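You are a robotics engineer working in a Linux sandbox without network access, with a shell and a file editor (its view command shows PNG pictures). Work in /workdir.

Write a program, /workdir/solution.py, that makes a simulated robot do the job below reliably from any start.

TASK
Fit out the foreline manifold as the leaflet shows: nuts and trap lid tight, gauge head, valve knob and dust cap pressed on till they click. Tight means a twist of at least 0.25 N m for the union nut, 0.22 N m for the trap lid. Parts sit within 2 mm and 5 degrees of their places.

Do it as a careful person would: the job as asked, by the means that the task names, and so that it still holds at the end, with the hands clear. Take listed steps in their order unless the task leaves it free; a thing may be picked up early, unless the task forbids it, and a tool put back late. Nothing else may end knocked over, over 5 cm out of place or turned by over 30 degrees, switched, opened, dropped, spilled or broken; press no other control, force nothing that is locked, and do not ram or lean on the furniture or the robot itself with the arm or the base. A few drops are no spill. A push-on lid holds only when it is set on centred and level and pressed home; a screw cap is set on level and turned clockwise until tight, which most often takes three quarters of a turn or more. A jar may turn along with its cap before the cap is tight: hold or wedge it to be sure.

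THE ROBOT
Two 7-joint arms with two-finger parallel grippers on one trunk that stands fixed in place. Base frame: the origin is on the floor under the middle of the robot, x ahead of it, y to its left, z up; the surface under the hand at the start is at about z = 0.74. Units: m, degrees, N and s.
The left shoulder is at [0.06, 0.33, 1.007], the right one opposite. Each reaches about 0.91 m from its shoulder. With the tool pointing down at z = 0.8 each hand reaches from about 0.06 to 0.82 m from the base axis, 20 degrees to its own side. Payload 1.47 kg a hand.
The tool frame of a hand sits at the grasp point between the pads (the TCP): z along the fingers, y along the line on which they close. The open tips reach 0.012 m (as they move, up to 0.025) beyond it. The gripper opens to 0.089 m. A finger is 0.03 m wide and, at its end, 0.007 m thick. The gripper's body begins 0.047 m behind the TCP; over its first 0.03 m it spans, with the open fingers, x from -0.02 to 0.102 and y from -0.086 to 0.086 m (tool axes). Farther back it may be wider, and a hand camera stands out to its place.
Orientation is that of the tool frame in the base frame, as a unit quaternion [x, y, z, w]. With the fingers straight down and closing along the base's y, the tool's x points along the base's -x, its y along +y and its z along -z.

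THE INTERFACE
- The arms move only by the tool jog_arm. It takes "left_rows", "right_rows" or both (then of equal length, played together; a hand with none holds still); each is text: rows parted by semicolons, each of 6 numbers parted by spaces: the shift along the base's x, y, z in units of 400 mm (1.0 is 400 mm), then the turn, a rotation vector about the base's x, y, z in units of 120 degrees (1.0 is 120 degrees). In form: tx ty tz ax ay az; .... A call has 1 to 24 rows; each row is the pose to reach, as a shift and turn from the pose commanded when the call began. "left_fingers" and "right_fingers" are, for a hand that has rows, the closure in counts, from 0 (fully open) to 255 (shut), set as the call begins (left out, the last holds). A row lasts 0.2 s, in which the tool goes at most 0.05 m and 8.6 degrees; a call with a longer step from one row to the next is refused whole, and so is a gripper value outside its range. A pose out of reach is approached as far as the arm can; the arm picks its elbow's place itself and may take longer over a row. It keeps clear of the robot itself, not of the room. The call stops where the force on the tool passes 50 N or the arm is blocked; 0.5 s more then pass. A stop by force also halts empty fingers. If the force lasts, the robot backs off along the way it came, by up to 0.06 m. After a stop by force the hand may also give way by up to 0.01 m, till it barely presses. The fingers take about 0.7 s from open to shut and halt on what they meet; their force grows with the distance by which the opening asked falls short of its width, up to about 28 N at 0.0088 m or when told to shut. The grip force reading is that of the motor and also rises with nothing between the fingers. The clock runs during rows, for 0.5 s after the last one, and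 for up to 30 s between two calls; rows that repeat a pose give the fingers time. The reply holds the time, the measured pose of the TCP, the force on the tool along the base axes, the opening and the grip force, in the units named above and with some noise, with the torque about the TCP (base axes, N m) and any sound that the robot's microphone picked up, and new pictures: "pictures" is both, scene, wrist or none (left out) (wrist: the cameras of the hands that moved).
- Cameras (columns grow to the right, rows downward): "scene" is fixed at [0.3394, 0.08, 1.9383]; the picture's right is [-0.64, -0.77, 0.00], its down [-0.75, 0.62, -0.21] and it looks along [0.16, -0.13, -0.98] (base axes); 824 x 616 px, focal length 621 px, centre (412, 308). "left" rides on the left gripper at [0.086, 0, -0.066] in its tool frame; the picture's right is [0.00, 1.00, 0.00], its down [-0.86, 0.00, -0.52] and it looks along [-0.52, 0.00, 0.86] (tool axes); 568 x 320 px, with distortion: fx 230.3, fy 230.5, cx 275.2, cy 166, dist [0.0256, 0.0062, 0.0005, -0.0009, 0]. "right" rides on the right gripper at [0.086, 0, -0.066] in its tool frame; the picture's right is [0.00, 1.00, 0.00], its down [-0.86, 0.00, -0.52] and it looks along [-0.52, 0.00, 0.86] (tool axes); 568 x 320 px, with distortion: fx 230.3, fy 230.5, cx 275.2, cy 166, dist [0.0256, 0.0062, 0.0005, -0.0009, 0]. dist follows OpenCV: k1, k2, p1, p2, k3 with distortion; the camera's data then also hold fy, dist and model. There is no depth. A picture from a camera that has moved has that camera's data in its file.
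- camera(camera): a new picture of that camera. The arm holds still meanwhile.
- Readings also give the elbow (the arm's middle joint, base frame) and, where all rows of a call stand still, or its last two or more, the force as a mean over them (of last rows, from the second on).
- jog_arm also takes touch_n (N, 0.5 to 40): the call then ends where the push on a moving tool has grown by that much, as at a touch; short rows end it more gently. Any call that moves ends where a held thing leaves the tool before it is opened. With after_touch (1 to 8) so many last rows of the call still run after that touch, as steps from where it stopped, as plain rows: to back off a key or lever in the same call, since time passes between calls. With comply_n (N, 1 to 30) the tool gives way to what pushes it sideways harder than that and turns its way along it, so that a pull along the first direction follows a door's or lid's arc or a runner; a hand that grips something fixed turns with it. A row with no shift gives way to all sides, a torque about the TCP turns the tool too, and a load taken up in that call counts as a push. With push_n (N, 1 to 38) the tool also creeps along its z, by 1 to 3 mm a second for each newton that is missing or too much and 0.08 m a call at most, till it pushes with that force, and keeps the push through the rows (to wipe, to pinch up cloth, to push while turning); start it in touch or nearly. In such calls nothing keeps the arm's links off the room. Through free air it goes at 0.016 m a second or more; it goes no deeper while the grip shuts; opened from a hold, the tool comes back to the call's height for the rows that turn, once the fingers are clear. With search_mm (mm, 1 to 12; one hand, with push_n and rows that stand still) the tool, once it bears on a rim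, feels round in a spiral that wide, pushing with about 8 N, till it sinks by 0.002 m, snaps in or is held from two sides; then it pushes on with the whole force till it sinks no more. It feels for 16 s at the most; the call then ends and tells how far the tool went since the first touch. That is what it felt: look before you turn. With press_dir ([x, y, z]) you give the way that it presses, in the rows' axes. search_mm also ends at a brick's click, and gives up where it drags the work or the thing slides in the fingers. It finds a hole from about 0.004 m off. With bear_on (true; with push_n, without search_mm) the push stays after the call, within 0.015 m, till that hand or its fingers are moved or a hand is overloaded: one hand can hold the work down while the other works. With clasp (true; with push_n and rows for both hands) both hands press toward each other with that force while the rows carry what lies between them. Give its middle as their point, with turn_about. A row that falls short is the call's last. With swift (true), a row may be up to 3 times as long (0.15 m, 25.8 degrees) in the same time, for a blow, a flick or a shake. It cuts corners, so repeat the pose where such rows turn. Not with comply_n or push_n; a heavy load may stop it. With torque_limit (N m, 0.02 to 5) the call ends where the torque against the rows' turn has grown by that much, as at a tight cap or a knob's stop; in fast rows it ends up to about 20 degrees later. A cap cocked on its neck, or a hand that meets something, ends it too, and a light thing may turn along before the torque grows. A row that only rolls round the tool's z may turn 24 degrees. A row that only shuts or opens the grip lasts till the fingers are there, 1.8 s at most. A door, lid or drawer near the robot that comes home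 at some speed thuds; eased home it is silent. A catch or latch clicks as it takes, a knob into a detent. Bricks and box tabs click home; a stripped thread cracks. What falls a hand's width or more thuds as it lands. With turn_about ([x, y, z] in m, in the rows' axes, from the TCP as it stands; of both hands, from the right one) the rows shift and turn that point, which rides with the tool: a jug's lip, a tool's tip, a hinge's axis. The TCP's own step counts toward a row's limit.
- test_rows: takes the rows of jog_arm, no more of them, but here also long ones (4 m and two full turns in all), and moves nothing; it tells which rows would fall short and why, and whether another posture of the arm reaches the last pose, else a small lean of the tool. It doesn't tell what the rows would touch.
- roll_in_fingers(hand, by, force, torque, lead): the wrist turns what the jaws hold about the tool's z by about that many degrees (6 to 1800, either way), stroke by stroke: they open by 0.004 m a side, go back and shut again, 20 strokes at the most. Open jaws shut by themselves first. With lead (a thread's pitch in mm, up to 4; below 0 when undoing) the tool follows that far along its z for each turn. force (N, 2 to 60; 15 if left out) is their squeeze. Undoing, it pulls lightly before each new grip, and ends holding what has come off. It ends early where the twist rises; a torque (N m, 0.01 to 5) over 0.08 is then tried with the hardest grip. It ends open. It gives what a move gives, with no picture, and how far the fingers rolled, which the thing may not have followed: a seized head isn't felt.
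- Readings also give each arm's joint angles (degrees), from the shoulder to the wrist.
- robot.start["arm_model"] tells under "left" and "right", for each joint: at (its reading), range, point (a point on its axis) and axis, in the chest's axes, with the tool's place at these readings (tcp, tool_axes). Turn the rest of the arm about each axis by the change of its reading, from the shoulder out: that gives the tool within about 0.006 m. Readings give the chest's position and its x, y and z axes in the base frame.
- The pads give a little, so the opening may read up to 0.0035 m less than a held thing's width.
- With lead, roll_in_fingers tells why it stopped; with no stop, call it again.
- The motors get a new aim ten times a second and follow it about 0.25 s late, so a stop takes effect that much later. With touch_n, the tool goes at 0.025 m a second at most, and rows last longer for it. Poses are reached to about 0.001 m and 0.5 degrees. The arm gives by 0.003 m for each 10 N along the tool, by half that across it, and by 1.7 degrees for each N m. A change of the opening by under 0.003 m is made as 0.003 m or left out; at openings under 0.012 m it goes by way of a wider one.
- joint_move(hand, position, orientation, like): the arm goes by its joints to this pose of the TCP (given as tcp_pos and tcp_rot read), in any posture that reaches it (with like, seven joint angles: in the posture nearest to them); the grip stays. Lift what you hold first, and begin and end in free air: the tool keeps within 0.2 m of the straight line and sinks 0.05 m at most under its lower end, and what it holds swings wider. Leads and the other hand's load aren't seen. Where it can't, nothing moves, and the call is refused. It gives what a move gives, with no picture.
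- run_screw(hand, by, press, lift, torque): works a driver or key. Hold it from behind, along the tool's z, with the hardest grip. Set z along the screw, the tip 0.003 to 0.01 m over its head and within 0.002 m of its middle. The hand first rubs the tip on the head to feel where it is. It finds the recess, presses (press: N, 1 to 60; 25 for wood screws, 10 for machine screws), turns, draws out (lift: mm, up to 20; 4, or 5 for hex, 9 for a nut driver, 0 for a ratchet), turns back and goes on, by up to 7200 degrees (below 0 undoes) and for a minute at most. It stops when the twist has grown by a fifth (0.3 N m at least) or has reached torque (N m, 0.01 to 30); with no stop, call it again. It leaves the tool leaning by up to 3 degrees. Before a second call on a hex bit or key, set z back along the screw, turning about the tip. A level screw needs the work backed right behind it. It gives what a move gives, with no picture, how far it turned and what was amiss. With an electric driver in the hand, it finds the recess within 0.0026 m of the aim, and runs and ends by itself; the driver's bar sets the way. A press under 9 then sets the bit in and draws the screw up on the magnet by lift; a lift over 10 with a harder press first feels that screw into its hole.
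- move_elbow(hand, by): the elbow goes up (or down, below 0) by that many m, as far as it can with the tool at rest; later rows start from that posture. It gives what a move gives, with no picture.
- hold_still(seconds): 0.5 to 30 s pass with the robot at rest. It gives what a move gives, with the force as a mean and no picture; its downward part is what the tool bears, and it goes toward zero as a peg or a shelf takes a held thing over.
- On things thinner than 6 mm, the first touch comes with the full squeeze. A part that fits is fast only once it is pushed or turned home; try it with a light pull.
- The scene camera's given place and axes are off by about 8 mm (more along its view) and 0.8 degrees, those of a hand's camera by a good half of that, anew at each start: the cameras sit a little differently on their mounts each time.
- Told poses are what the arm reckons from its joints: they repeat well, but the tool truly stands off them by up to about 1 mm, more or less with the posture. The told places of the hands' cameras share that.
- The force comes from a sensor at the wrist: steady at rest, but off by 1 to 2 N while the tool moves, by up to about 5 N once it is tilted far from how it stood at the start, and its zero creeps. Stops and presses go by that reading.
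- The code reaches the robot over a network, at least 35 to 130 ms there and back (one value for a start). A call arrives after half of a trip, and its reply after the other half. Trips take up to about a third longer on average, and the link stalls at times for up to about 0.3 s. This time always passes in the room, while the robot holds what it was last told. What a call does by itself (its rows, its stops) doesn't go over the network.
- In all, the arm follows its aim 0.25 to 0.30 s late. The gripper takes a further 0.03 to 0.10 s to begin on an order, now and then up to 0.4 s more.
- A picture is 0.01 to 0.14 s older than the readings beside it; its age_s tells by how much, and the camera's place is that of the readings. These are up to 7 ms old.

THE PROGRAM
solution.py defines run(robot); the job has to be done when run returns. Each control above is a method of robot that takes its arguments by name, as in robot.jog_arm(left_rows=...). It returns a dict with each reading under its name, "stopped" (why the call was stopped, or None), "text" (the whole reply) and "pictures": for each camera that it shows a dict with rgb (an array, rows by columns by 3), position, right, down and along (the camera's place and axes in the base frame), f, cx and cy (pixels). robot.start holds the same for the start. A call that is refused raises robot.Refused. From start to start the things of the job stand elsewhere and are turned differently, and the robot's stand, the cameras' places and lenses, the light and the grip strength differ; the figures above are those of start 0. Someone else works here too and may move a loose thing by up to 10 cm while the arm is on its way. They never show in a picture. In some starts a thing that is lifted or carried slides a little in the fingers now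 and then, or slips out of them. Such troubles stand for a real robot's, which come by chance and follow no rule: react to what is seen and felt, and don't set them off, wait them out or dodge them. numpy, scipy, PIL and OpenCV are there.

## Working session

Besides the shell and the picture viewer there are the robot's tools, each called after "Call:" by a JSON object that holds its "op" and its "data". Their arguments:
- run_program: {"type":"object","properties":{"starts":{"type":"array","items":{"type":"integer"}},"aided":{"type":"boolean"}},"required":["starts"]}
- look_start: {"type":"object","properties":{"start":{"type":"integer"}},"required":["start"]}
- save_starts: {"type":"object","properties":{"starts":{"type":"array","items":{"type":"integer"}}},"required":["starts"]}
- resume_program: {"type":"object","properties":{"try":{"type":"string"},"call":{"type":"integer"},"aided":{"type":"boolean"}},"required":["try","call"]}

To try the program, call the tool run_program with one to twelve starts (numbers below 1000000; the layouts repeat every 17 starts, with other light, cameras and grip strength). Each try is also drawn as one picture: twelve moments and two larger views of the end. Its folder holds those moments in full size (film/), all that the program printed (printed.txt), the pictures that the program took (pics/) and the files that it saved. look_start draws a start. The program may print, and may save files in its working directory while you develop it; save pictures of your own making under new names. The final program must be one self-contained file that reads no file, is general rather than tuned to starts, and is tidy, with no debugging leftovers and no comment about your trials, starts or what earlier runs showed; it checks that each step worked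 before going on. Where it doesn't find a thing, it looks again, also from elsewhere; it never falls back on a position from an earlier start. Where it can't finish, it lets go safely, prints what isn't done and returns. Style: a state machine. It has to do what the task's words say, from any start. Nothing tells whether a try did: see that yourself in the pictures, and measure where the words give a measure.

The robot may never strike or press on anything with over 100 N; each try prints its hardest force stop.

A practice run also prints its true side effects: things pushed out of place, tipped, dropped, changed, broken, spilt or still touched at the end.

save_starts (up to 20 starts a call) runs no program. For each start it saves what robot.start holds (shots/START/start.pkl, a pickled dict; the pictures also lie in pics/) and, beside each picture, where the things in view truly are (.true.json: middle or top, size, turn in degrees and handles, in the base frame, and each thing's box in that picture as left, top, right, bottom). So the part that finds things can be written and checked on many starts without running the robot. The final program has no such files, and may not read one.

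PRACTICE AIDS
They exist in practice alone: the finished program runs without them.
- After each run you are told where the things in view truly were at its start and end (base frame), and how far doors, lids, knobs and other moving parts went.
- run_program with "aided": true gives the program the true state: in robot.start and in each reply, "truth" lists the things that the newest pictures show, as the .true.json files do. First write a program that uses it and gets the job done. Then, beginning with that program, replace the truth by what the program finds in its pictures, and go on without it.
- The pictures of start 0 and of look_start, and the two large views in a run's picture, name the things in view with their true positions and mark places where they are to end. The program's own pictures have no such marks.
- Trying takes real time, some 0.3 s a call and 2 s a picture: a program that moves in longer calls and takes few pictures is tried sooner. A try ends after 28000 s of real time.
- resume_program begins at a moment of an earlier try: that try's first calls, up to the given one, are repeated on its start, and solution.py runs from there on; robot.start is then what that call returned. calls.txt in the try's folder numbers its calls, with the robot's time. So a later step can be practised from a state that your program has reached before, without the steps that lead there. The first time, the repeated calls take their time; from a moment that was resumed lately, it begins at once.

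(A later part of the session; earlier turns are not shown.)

Call:
{"op": "run_program", "data": {"starts": [112,113,114,115,116,117,118,119,120,121,122,127], "aided": false}}

```text
start 112: the program ran to its end; ended at 1494 s after 864 calls; force stops 0; side effects: none; picture: runs/025_start112/film.png
truly, at the start (base frame, m): small centring ring middle [0.486, 0.239, 0.745], turned 20.0 degrees; gauge tube middle [0.896, -0.318, 0.766], turned -134.0 degrees; small centring ring middle [0.759, -0.043, 0.745], turned 156.0 degrees; valve housing middle [0.574, -0.162, 0.763], turned 14.0 degrees; small centring ring middle [0.5, -0.099, 0.745], turned 19.0 degrees; blanking stopper middle [0.692, -0.447, 0.756], turned -139.0 degrees; small centring ring middle [0.593, -0.092, 0.745], turned -17.0 degrees; hose nozzle middle [0.581, -0.015, 0.765], turned 142.0 degrees; drying cartridge middle [0.756, -0.13, 0.763], turned 128.0 degrees; large centring ring middle [0.599, 0.111, 0.745], turned 9.0 degrees; union nut middle [0.734, 0.187, 0.752], turned -57.0 degrees; union nut middle [0.645, 0.205, 0.752], turned -71.0 degrees; union nut middle [0.518, 0.068, 0.752], turned -57.0 degrees; union nut middle [0.492, -0.027, 0.752], turned -71.0 degrees; gauge head middle [0.472, -0.289, 0.758], turned -157.0 degrees; valve knob middle [0.754, -0.239, 0.748], turned -159.0 degrees
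truly, at the end (base frame, m): gauge tube middle [0.675, 0.0, 0.821], turned -58.0 degrees; valve housing middle [0.675, -0.08, 0.818], turned -34.0 degrees; blanking stopper middle [0.676, -0.159, 0.811], turned -59.0 degrees; hose nozzle middle [0.675, -0.24, 0.82], turned 90.0 degrees; union nut middle [0.675, -0.24, 0.793], turned -93.0 degrees; union nut middle [0.675, -0.16, 0.793], turned -99.0 degrees; union nut middle [0.675, -0.08, 0.793], turned 158.0 degrees; union nut middle [0.675, 0.0, 0.793], turned -20.0 degrees; gauge head middle [0.675, 0.0, 0.855], turned -43.0 degrees; valve knob middle [0.675, -0.08, 0.839], turned -46.0 degrees; dust cap middle [0.675, -0.24, 0.837], turned 40.0 degrees; trap lid middle [0.675, 0.082, 0.819], turned 23.0 degrees; yellow plug middle [0.482, 0.444, 0.746], turned 0.0 degrees
done 18;  setback: the gauge tube left the fingers | setback: the union nut left the fingers | the manifold is fitted out

start 113: the program ran to its end; ended at 1127 s after 572 calls; force stops 0; side effects: none; picture: runs/025_start113/film.png
truly, at the start (base frame, m): small centring ring middle [0.534, -0.055, 0.745], turned 45.0 degrees; gauge tube middle [0.579, -0.312, 0.766], turned -119.0 degrees; small centring ring middle [0.579, 0.282, 0.745], turned 10.0 degrees; valve housing middle [0.707, 0.189, 0.763], turned -113.0 degrees; small centring ring middle [0.545, 0.187, 0.745], turned -160.0 degrees; blanking stopper middle [0.448, -0.267, 0.756], turned 157.0 degrees; small centring ring middle [0.711, 0.037, 0.745], turned -122.0 degrees; hose nozzle middle [0.714, -0.043, 0.765], turned -133.0 degrees; drying cartridge middle [0.509, 0.318, 0.763], turned 71.0 degrees; large centring ring middle [0.474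, 0.4, 0.745], turned 126.0 degrees; union nut middle [0.607, 0.441, 0.752], turned -167.0 degrees; union nut middle [0.514, 0.069, 0.752], turned -147.0 degrees; union nut middle [0.47, 0.211, 0.752], turned -54.0 degrees; union nut middle [0.418, 0.06, 0.752], turned 36.0 degrees; gauge head middle [0.464, -0.043, 0.758], turned 50.0 degrees; valve knob middle [0.451, -0.13, 0.748], turned -177.0 degrees
truly, at the end (base frame, m): gauge tube middle [0.639, -0.289, 0.755], turned 39.0 degrees; small centring ring middle [0.625, 0.1, 0.792], turned 18.0 degrees; valve housing middle [0.625, 0.019, 0.818], turned 146.0 degrees; small centring ring middle [0.625, -0.06, 0.792], turned -141.0 degrees; blanking stopper middle [0.626, -0.06, 0.811], turned 158.0 degrees; small centring ring middle [0.625, -0.14, 0.792], turned -26.0 degrees; hose nozzle middle [0.625, -0.14, 0.82], turned 153.0 degrees; drying cartridge middle [0.625, 0.182, 0.798], turned 13.0 degrees; large centring ring middle [0.625, 0.181, 0.81], turned 136.0 degrees; union nut middle [0.607, 0.441, 0.752], turned -167.0 degrees; union nut middle [0.514, 0.069, 0.752], turned -147.0 degrees; union nut middle [0.47, 0.211, 0.752], turned -54.0 degrees; union nut middle [0.418, 0.06, 0.752], turned 36.0 degrees; gauge head middle [0.464, -0.043, 0.758], turned 50.0 degrees; valve knob middle [0.451, -0.13, 0.748], turned -177.0 degrees; dust cap middle [0.513, -0.215, 0.752], turned 43.0 degrees
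done 9;  setback: the fingers shut to 54 mm on the gauge tube | setback: the fingers shut to 54 mm on the gauge tube | setback: the fingers shut to 55 mm on the gauge tube | setback: the fingers shut to 54 mm on the gauge tube | setback: the fingers shut to 54 mm on the gauge tube

start 114: the program ran to its end; ended at 1202 s after 726 calls; force stops 1, the hardest at 50 N; side effects: none; picture: runs/025_start114/film.png
truly, at the start (base frame, m): small centring ring middle [0.479, 0.183, 0.745], turned 89.0 degrees; gauge tube middle [0.414, -0.277, 0.766], turned 165.0 degrees; small centring ring middle [0.665, -0.044, 0.745], turned 118.0 degrees; valve housing middle [0.452, -0.389, 0.763], turned 82.0 degrees; small centring ring middle [0.658, -0.185, 0.745], turned -70.0 degrees; blanking stopper middle [0.513, -0.27, 0.756], turned 166.0 degrees; small centring ring middle [0.465, -0.094, 0.745], turned -164.0 degrees; hose nozzle middle [0.661, -0.381, 0.765], turned -82.0 degrees; drying cartridge middle [0.618, 0.374, 0.763], turned 48.0 degrees; large centring ring middle [0.488, 0.111, 0.745], turned -10.0 degrees; union nut middle [0.497, 0.326, 0.752], turned 127.0 degrees; union nut middle [0.396, 0.127, 0.752], turned -169.0 degrees; union nut middle [0.691, 0.073, 0.752], turned 163.0 degrees; union nut middle [0.398, 0.044, 0.752], turned -107.0 degrees; gauge head middle [0.627, -0.297, 0.758], turned -70.0 degrees; valve knob middle [0.539, -0.393, 0.748], turned -25.0 degrees
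truly, at the end (base frame, m): gauge tube middle [0.575, 0.05, 0.821], turned 167.0 degrees; valve housing middle [0.576, -0.03, 0.818], turned 81.0 degrees; blanking stopper middle [0.575, -0.11, 0.811], turned -122.0 degrees; hose nozzle middle [0.576, -0.19, 0.82], turned -77.0 degrees; union nut middle [0.575, -0.19, 0.793], turned 67.0 degrees; union nut middle [0.575, -0.03, 0.793], turned 155.0 degrees; union nut middle [0.575, -0.11, 0.793], turned 180.0 degrees; union nut middle [0.575, 0.05, 0.793], turned -140.0 degrees; gauge head middle [0.575, 0.05, 0.855], turned 67.0 degrees; valve knob middle [0.576, -0.03, 0.839], turned -27.0 degrees; dust cap middle [0.576, -0.19, 0.837], turned 103.0 degrees; trap lid middle [0.575, 0.132, 0.819], turned 42.0 degrees; yellow plug middle [0.382, 0.494, 0.746], turned 0.0 degrees; orange plug middle [0.424, 0.494, 0.746], turned 0.0 degrees; green plug middle [0.466, 0.494, 0.746], turned 0.0 degrees
done 18;  setback: the drying cartridge is not where it was seen | the manifold is fitted out

start 115: the program ran to its end; ended at 1307 s after 777 calls; force stops 0; side effects: none; picture: runs/025_start115/film.png
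truly, at the start (base frame, m): small centring ring middle [0.518, -0.244, 0.745], turned -23.0 degrees; gauge tube middle [0.612, -0.181, 0.766], turned -100.0 degrees; small centring ring middle [0.506, 0.176, 0.745], turned 165.0 degrees; valve housing middle [0.764, -0.001, 0.763], turned 45.0 degrees; small centring ring middle [0.783, -0.13, 0.745], turned -97.0 degrees; blanking stopper middle [0.595, -0.508, 0.756], turned 2.0 degrees; small centring ring middle [0.771, -0.249, 0.745], turned 38.0 degrees; hose nozzle middle [0.52, -0.385, 0.765], turned 172.0 degrees; drying cartridge middle [0.72, 0.117, 0.763], turned -136.0 degrees; large centring ring middle [0.674, 0.192, 0.745], turned -102.0 degrees; union nut middle [0.498, 0.249, 0.752], turned 99.0 degrees; union nut middle [0.6, 0.015, 0.752], turned 65.0 degrees; union nut middle [0.575, 0.101, 0.752], turned 45.0 degrees; union nut middle [0.52, -0.134, 0.752], turned 23.0 degrees; gauge head middle [0.6, -0.382, 0.758], turned 45.0 degrees; valve knob middle [0.5, 0.046, 0.748], turned 154.0 degrees
truly, at the end (base frame, m): gauge tube middle [0.676, -0.051, 0.821], turned -6.0 degrees; valve housing middle [0.675, -0.13, 0.818], turned 16.0 degrees; blanking stopper middle [0.676, -0.211, 0.811], turned 0.0 degrees; hose nozzle middle [0.675, -0.29, 0.82], turned 109.0 degrees; union nut middle [0.675, -0.29, 0.793], turned 154.0 degrees; union nut middle [0.675, -0.21, 0.793], turned -11.0 degrees; union nut middle [0.675, -0.13, 0.793], turned 27.0 degrees; union nut middle [0.675, -0.05, 0.793], turned 26.0 degrees; gauge head middle [0.676, -0.051, 0.855], turned 170.0 degrees; valve knob middle [0.675, -0.13, 0.839], turned 154.0 degrees; dust cap middle [0.675, -0.29, 0.837], turned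 11.0 degrees; trap lid middle [0.675, 0.032, 0.819], turned -50.0 degrees
done 18;  the manifold is fitted out

start 116: the program ran to its end; ended at 1210 s after 699 calls; force stops 0; side effects: none; picture: runs/025_start116/film.png
truly, at the start (base frame, m): small centring ring middle [0.696, -0.095, 0.745], turned -123.0 degrees; gauge tube middle [0.492, -0.81, 0.766], turned 76.0 degrees; small centring ring middle [0.618, -0.092, 0.745], turned 94.0 degrees; valve housing middle [0.471, -0.697, 0.763], turned -129.0 degrees; small centring ring middle [0.47, -0.584, 0.745], turned 1.0 degrees; blanking stopper middle [0.542, -0.596, 0.756], turned -174.0 degrees; small centring ring middle [0.74, -0.327, 0.745], turned -102.0 degrees; hose nozzle middle [0.696, -0.428, 0.765], turned -149.0 degrees; drying cartridge middle [0.574, -0.291, 0.763], turned -158.0 degrees; large centring ring middle [0.462, -0.176, 0.745], turned -66.0 degrees; union nut middle [0.52, -0.076, 0.752], turned 166.0 degrees; union nut middle [0.51, -0.516, 0.752], turned 61.0 degrees; union nut middle [0.436, -0.387, 0.752], turned -143.0 degrees; union nut middle [0.551, -0.362, 0.752], turned 86.0 degrees; gauge head middle [0.427, -0.483, 0.758], turned 164.0 degrees; valve knob middle [0.726, -0.58, 0.748], turned 153.0 degrees
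truly, at the end (base frame, m): small centring ring middle [0.625, -0.51, 0.792], turned -153.0 degrees; gauge tube middle [0.625, -0.35, 0.821], turned 174.0 degrees; small centring ring middle [0.625, -0.35, 0.792], turned -10.0 degrees; valve housing middle [0.626, -0.43, 0.818], turned -107.0 degrees; small centring ring middle [0.625, -0.43, 0.792], turned 74.0 degrees; blanking stopper middle [0.625, -0.51, 0.811], turned -115.0 degrees; hose nozzle middle [0.626, -0.59, 0.82], turned 100.0 degrees; drying cartridge middle [0.625, -0.268, 0.797], turned -72.0 degrees; large centring ring middle [0.625, -0.269, 0.81], turned 3.0 degrees; union nut middle [0.625, -0.51, 0.793], turned 121.0 degrees; union nut middle [0.625, -0.35, 0.793], turned 51.0 degrees; union nut middle [0.625, -0.43, 0.793], turned 170.0 degrees; union nut middle [0.625, -0.59, 0.793], turned 45.0 degrees; gauge head middle [0.625, -0.35, 0.855], turned 106.0 degrees; valve knob middle [0.626, -0.43, 0.839], turned 148.0 degrees; dust cap middle [0.626, -0.59, 0.837], turned -11.0 degrees
done 18;  the manifold is fitted out

start 117: the program ran to its end; ended at 1548 s after 779 calls; force stops 0; side effects: none; picture: runs/025_start117/film.png
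truly, at the start (base frame, m): small centring ring middle [0.69, 0.389, 0.745], turned -60.0 degrees; gauge tube middle [0.765, -0.062, 0.766], turned -149.0 degrees; small centring ring middle [0.659, 0.26, 0.745], turned 12.0 degrees; valve housing middle [0.54, -0.009, 0.763], turned -174.0 degrees; small centring ring middle [0.572, 0.103, 0.745], turned 65.0 degrees; blanking stopper middle [0.6, -0.191, 0.756], turned 15.0 degrees; small centring ring middle [0.528, 0.335, 0.745], turned 156.0 degrees; hose nozzle middle [0.768, 0.063, 0.765], turned 47.0 degrees; drying cartridge middle [0.743, 0.182, 0.763], turned -124.0 degrees; large centring ring middle [0.815, 0.271, 0.745], turned 35.0 degrees; union nut middle [0.573, 0.245, 0.752], turned -145.0 degrees; union nut middle [0.489, 0.154, 0.752], turned 16.0 degrees; union nut middle [0.476, 0.058, 0.752], turned 90.0 degrees; union nut middle [0.463, -0.161, 0.752], turned 99.0 degrees; gauge head middle [0.556, -0.128, 0.758], turned -78.0 degrees; valve knob middle [0.509, -0.403, 0.748], turned 101.0 degrees
truly, at the end (base frame, m): small centring ring middle [0.69, 0.389, 0.745], turned -60.0 degrees; gauge tube middle [0.765, -0.062, 0.766], turned -149.0 degrees; small centring ring middle [0.567, 0.193, 0.745], turned 19.0 degrees; valve housing middle [0.54, -0.009, 0.763], turned -174.0 degrees; small centring ring middle [0.675, 0.05, 0.792], turned 100.0 degrees; blanking stopper middle [0.6, -0.191, 0.756], turned 15.0 degrees; small centring ring middle [0.528, 0.335, 0.745], turned 156.0 degrees; hose nozzle middle [0.768, 0.063, 0.765], turned 47.0 degrees; drying cartridge middle [0.675, 0.132, 0.798], turned -102.0 degrees; large centring ring middle [0.815, 0.271, 0.745], turned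 35.0 degrees; union nut middle [0.573, 0.245, 0.752], turned -145.0 degrees; union nut middle [0.489, 0.154, 0.752], turned 16.0 degrees; union nut middle [0.476, 0.058, 0.752], turned 90.0 degrees; union nut middle [0.463, -0.161, 0.752], turned 99.0 degrees; gauge head middle [0.556, -0.128, 0.758], turned -78.0 degrees; valve knob middle [0.509, -0.403, 0.748], turned 101.0 degrees
done 2;  setback: the small ring is not on its port | setback: the fingers shut to 0 mm on the small ring | setback: the small ring is not on its port | setback: the small ring is not where it was seen | setback: the small ring is not to be seen

start 118: the program ran to its end; ended at 1585 s after 906 calls; force stops 0; side effects: none; picture: runs/025_start118/film.png
truly, at the start (base frame, m): small centring ring middle [0.537, 0.025, 0.745], turned -125.0 degrees; gauge tube middle [0.581, -0.265, 0.766], turned -125.0 degrees; small centring ring middle [0.563, -0.111, 0.745], turned -15.0 degrees; valve housing middle [0.555, -0.343, 0.763], turned 132.0 degrees; small centring ring middle [0.722, -0.192, 0.745], turned 168.0 degrees; blanking stopper middle [0.48, -0.319, 0.756], turned -76.0 degrees; small centring ring middle [0.779, 0.047, 0.745], turned -35.0 degrees; hose nozzle middle [0.825, -0.348, 0.765], turned -149.0 degrees; drying cartridge middle [0.603, 0.059, 0.763], turned 111.0 degrees; large centring ring middle [0.718, 0.206, 0.745], turned -111.0 degrees; union nut middle [0.635, 0.178, 0.752], turned 84.0 degrees; union nut middle [0.53, 0.118, 0.752], turned 4.0 degrees; union nut middle [0.524, 0.315, 0.752], turned -27.0 degrees; union nut middle [0.499, -0.228, 0.752], turned -152.0 degrees; gauge head middle [0.487, -0.08, 0.758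], turned 6.0 degrees; valve knob middle [0.638, -0.417, 0.748], turned 144.0 degrees
truly, at the end (base frame, m): gauge tube middle [0.676, 0.0, 0.821], turned -85.0 degrees; valve housing middle [0.676, -0.08, 0.818], turned -144.0 degrees; blanking stopper middle [0.676, -0.16, 0.811], turned -77.0 degrees; hose nozzle middle [0.675, -0.24, 0.82], turned -68.0 degrees; union nut middle [0.675, -0.16, 0.793], turned 74.0 degrees; union nut middle [0.675, 0.0, 0.793], turned 7.0 degrees; union nut middle [0.675, -0.24, 0.793], turned -46.0 degrees; union nut middle [0.675, -0.08, 0.793], turned -39.0 degrees; gauge head middle [0.676, 0.0, 0.855], turned -54.0 degrees; valve knob middle [0.676, -0.08, 0.839], turned -127.0 degrees; dust cap middle [0.675, -0.24, 0.837], turned 104.0 degrees; trap lid middle [0.675, 0.082, 0.819], turned 121.0 degrees; yellow plug middle [0.482, 0.444, 0.746], turned 0.0 degrees
done 18;  setback: the small ring on the spare port does not go on | setback: the small ring is not where it was seen | setback: the gauge tube on the gauge port does not go on | setback: the valve housing left the fingers | the manifold is fitted out

start 119: the program ran to its end; ended at 1459 s after 827 calls; force stops 0; side effects: none; picture: runs/025_start119/film.png
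truly, at the start (base frame, m): small centring ring middle [0.511, 0.255, 0.745], turned -144.0 degrees; gauge tube middle [0.76, -0.162, 0.766], turned -23.0 degrees; small centring ring middle [0.766, -0.029, 0.745], turned 54.0 degrees; valve housing middle [0.574, -0.007, 0.763], turned -149.0 degrees; small centring ring middle [0.49, -0.319, 0.745], turned 146.0 degrees; blanking stopper middle [0.873, -0.435, 0.756], turned 163.0 degrees; small centring ring middle [0.812, 0.136, 0.745], turned 20.0 degrees; hose nozzle middle [0.786, -0.273, 0.765], turned 32.0 degrees; drying cartridge middle [0.756, 0.213, 0.763], turned 0.0 degrees; large centring ring middle [0.67, 0.24, 0.745], turned 176.0 degrees; union nut middle [0.681, 0.109, 0.752], turned -176.0 degrees; union nut middle [0.506, 0.125, 0.752], turned -63.0 degrees; union nut middle [0.501, -0.065, 0.752], turned -96.0 degrees; union nut middle [0.6, 0.121, 0.752], turned 167.0 degrees; gauge head middle [0.51, -0.249, 0.758], turned 42.0 degrees; valve knob middle [0.696, -0.409, 0.748], turned 164.0 degrees
truly, at the end (base frame, m): gauge tube middle [0.676, -0.051, 0.821], turned 55.0 degrees; valve housing middle [0.675, -0.13, 0.818], turned 159.0 degrees; blanking stopper middle [0.676, -0.21, 0.811], turned -120.0 degrees; hose nozzle middle [0.675, -0.29, 0.82], turned 119.0 degrees; union nut middle [0.675, -0.29, 0.793], turned 90.0 degrees; union nut middle [0.675, -0.21, 0.793], turned -131.0 degrees; union nut middle [0.675, -0.05, 0.793], turned -92.0 degrees; union nut middle [0.675, -0.13, 0.793], turned 92.0 degrees; gauge head middle [0.676, -0.051, 0.855], turned 2.0 degrees; valve knob middle [0.675, -0.13, 0.839], turned 161.0 degrees; dust cap middle [0.675, -0.29, 0.837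], turned -168.0 degrees; trap lid middle [0.675, 0.032, 0.819], turned 2.0 degrees
done 18;  the manifold is fitted out

start 120: the program ran to its end; ended at 1326 s after 753 calls; force stops 0; side effects: none; picture: runs/025_start120/film.png
truly, at the start (base frame, m): small centring ring middle [0.38, 0.049, 0.745], turned -70.0 degrees; gauge tube middle [0.429, -0.098, 0.766], turned -109.0 degrees; small centring ring middle [0.661, 0.209, 0.745], turned 48.0 degrees; valve housing middle [0.547, -0.291, 0.763], turned 36.0 degrees; small centring ring middle [0.67, 0.039, 0.745], turned 127.0 degrees; blanking stopper middle [0.671, -0.102, 0.756], turned -172.0 degrees; small centring ring middle [0.493, 0.09, 0.745], turned 104.0 degrees; hose nozzle middle [0.432, -0.259, 0.765], turned -135.0 degrees; drying cartridge middle [0.405, 0.357, 0.763], turned 16.0 degrees; large centring ring middle [0.494, 0.351, 0.745], turned 124.0 degrees; union nut middle [0.436, 0.249, 0.752], turned -119.0 degrees; union nut middle [0.752, 0.382, 0.752], turned -123.0 degrees; union nut middle [0.477, 0.161, 0.752], turned -146.0 degrees; union nut middle [0.339, -0.044, 0.752], turned 50.0 degrees; gauge head middle [0.461, 0.007, 0.758], turned 116.0 degrees; valve knob middle [0.374, -0.171, 0.748], turned -133.0 degrees
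truly, at the end (base frame, m): gauge tube middle [0.575, 0.1, 0.821], turned -81.0 degrees; valve housing middle [0.575, 0.02, 0.818], turned 32.0 degrees; blanking stopper middle [0.575, -0.059, 0.811], turned -77.0 degrees; hose nozzle middle [0.576, -0.14, 0.82], turned -136.0 degrees; union nut middle [0.575, -0.06, 0.793], turned -40.0 degrees; union nut middle [0.575, -0.14, 0.793], turned -76.0 degrees; union nut middle [0.575, 0.1, 0.793], turned 159.0 degrees; union nut middle [0.575, 0.02, 0.793], turned 132.0 degrees; gauge head middle [0.575, 0.1, 0.855], turned 86.0 degrees; valve knob middle [0.575, 0.02, 0.839], turned -151.0 degrees; dust cap middle [0.576, -0.14, 0.837], turned -1.0 degrees; trap lid middle [0.575, 0.182, 0.819], turned 119.0 degrees; yellow plug middle [0.382, 0.544, 0.746], turned 0.0 degrees; orange plug middle [0.424, 0.544, 0.746], turned 0.0 degrees; green plug middle [0.466, 0.544, 0.746], turned 0.0 degrees
done 18;  setback: the blanking stopper left the fingers | the manifold is fitted out

start 121: the program ran to its end; ended at 1227 s after 722 calls; force stops 0; side effects: none; picture: runs/025_start121/film.png
truly, at the start (base frame, m): small centring ring middle [0.428, 0.233, 0.745], turned 134.0 degrees; gauge tube middle [0.409, -0.179, 0.766], turned -93.0 degrees; small centring ring middle [0.339, 0.487, 0.745], turned -99.0 degrees; valve housing middle [0.338, -0.27, 0.763], turned 98.0 degrees; small centring ring middle [0.644, -0.078, 0.745], turned 103.0 degrees; blanking stopper middle [0.457, -0.308, 0.756], turned 121.0 degrees; small centring ring middle [0.625, 0.229, 0.745], turned 0.0 degrees; hose nozzle middle [0.607, 0.075, 0.765], turned 36.0 degrees; drying cartridge middle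 [0.584, 0.361, 0.763], turned -50.0 degrees; large centring ring middle [0.414, 0.422, 0.745], turned 93.0 degrees; union nut middle [0.355, 0.332, 0.752], turned 114.0 degrees; union nut middle [0.516, 0.496, 0.752], turned -163.0 degrees; union nut middle [0.287, 0.149, 0.752], turned -170.0 degrees; union nut middle [0.405, 0.131, 0.752], turned -148.0 degrees; gauge head middle [0.4, -0.015, 0.758], turned 77.0 degrees; valve knob middle [0.342, -0.205, 0.748], turned -103.0 degrees
truly, at the end (base frame, m): gauge tube middle [0.526, 0.151, 0.821], turned -66.0 degrees; valve housing middle [0.526, 0.07, 0.818], turned 143.0 degrees; blanking stopper middle [0.525, -0.01, 0.811], turned 115.0 degrees; hose nozzle middle [0.525, -0.09, 0.82], turned -99.0 degrees; union nut middle [0.525, -0.01, 0.793], turned 30.0 degrees; union nut middle [0.525, -0.09, 0.793], turned 174.0 degrees; union nut middle [0.525, 0.07, 0.793], turned 153.0 degrees; union nut middle [0.525, 0.15, 0.793], turned -92.0 degrees; gauge head middle [0.526, 0.151, 0.855], turned 123.0 degrees; valve knob middle [0.526, 0.07, 0.839], turned -11.0 degrees; dust cap middle [0.525, -0.09, 0.837], turned -106.0 degrees; trap lid middle [0.525, 0.232, 0.819], turned -6.0 degrees; yellow plug middle [0.332, 0.594, 0.746], turned 0.0 degrees; orange plug middle [0.374, 0.594, 0.746], turned 0.0 degrees; green plug middle [0.416, 0.594, 0.746], turned 0.0 degrees
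done 18;  setback: the union nut is not where it was seen | setback: the union nut is not where it was seen | setback: the union nut is not where it was seen | setback: the gauge head is not where it was seen | the manifold is fitted out

start 122: the program ran to its end; ended at 1432 s after 799 calls; force stops 0; side effects: none; picture: runs/025_start122/film.png
truly, at the start (base frame, m): small centring ring middle [0.551, 0.142, 0.745], turned 135.0 degrees; gauge tube middle [0.617, -0.304, 0.766], turned 39.0 degrees; small centring ring middle [0.424, 0.377, 0.745], turned -42.0 degrees; valve housing middle [0.798, 0.127, 0.763], turned 81.0 degrees; small centring ring middle [0.575, 0.238, 0.745], turned -92.0 degrees; blanking stopper middle [0.429, -0.389, 0.756], turned -151.0 degrees; small centring ring middle [0.534, -0.155, 0.745], turned -178.0 degrees; hose nozzle middle [0.699, -0.107, 0.765], turned -45.0 degrees; drying cartridge middle [0.637, 0.3, 0.763], turned -137.0 degrees; large centring ring middle [0.707, -0.007, 0.745], turned -95.0 degrees; union nut middle [0.719, 0.368, 0.752], turned -54.0 degrees; union nut middle [0.464, 0.188, 0.752], turned 95.0 degrees; union nut middle [0.426, 0.076, 0.752], turned -94.0 degrees; union nut middle [0.488, -0.023, 0.752], turned -175.0 degrees; gauge head middle [0.506, -0.217, 0.758], turned -173.0 degrees; valve knob middle [0.547, -0.366, 0.748], turned 127.0 degrees
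truly, at the end (base frame, m): gauge tube middle [0.625, 0.05, 0.821], turned 22.0 degrees; valve housing middle [0.625, -0.03, 0.818], turned 7.0 degrees; blanking stopper middle [0.625, -0.11, 0.811], turned -42.0 degrees; hose nozzle middle [0.625, -0.19, 0.82], turned 35.0 degrees; union nut middle [0.625, -0.19, 0.793], turned -102.0 degrees; union nut middle [0.625, -0.11, 0.793], turned 19.0 degrees; union nut middle [0.625, -0.03, 0.793], turned -122.0 degrees; union nut middle [0.625, 0.05, 0.793], turned 162.0 degrees; gauge head middle [0.625, 0.05, 0.855], turned -139.0 degrees; valve knob middle [0.625, -0.03, 0.839], turned -119.0 degrees; dust cap middle [0.625, -0.19, 0.837], turned 177.0 degrees; trap lid middle [0.625, 0.132, 0.819], turned 126.0 degrees; yellow plug middle [0.432, 0.494, 0.746], turned 0.0 degrees; orange plug middle [0.474, 0.494, 0.746], turned 0.0 degrees
done 18;  setback: the gauge head is not where it was seen | the manifold is fitted out

start 127: the program ran to its end; ended at 1258 s after 711 calls; force stops 0; side effects: none; picture: runs/025_start127/film.png
truly, at the start (base frame, m): small centring ring middle [0.438, 0.141, 0.745], turned 44.0 degrees; gauge tube middle [0.363, -0.397, 0.766], turned -72.0 degrees; small centring ring middle [0.248, -0.272, 0.745], turned 56.0 degrees; valve housing middle [0.346, -0.205, 0.763], turned -107.0 degrees; small centring ring middle [0.516, 0.062, 0.745], turned 57.0 degrees; blanking stopper middle [0.513, -0.146, 0.756], turned -42.0 degrees; small centring ring middle [0.239, -0.447, 0.745], turned 164.0 degrees; hose nozzle middle [0.52, -0.349, 0.765], turned -119.0 degrees; drying cartridge middle [0.321, 0.121, 0.763], turned 30.0 degrees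; large centring ring middle [0.245, 0.166, 0.745], turned 83.0 degrees; union nut middle [0.557, 0.168, 0.752], turned -108.0 degrees; union nut middle [0.286, 0.032, 0.752], turned -47.0 degrees; union nut middle [0.36, 0.274, 0.752], turned 123.0 degrees; union nut middle [0.508, -0.033, 0.752], turned -94.0 degrees; gauge head middle [0.303, -0.059, 0.758], turned -13.0 degrees; valve knob middle [0.338, -0.297, 0.748], turned 27.0 degrees
truly, at the end (base frame, m): gauge tube middle [0.425, -0.049, 0.821], turned -70.0 degrees; valve housing middle [0.425, -0.13, 0.818], turned -32.0 degrees; blanking stopper middle [0.425, -0.21, 0.811], turned 16.0 degrees; hose nozzle middle [0.426, -0.29, 0.82], turned -127.0 degrees; union nut middle [0.425, -0.21, 0.793], turned -137.0 degrees; union nut middle [0.425, -0.05, 0.793], turned -101.0 degrees; union nut middle [0.425, -0.29, 0.793], turned 82.0 degrees; union nut middle [0.425, -0.13, 0.793], turned -157.0 degrees; gauge head middle [0.425, -0.049, 0.855], turned -37.0 degrees; valve knob middle [0.425, -0.13, 0.839], turned 112.0 degrees; dust cap middle [0.426, -0.29, 0.837], turned -38.0 degrees; trap lid middle [0.425, 0.032, 0.819], turned 112.0 degrees; yellow plug middle [0.232, 0.394, 0.746], turned 0.0 degrees; orange plug middle [0.274, 0.394, 0.746], turned 0.0 degrees; green plug middle [0.316, 0.394, 0.746], turned 0.0 degrees; pulse analyser middle [0.51, 0.484, 0.784], turned -90.0 degrees
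done 18;  the manifold is fitted out
```

```bash
cd /workdir/dev; wc -l src/*.py; ls ..
```

```text
    46 src/a_head.py
   324 src/b_shapes.py
   173 src/c_view.py
   342 src/d_find.py
   287 src/e_arm.py
   346 src/f_plan.py
   844 src/g_job.py
  2362 total
dev
pics
runs
shots
solution.py
start0
```

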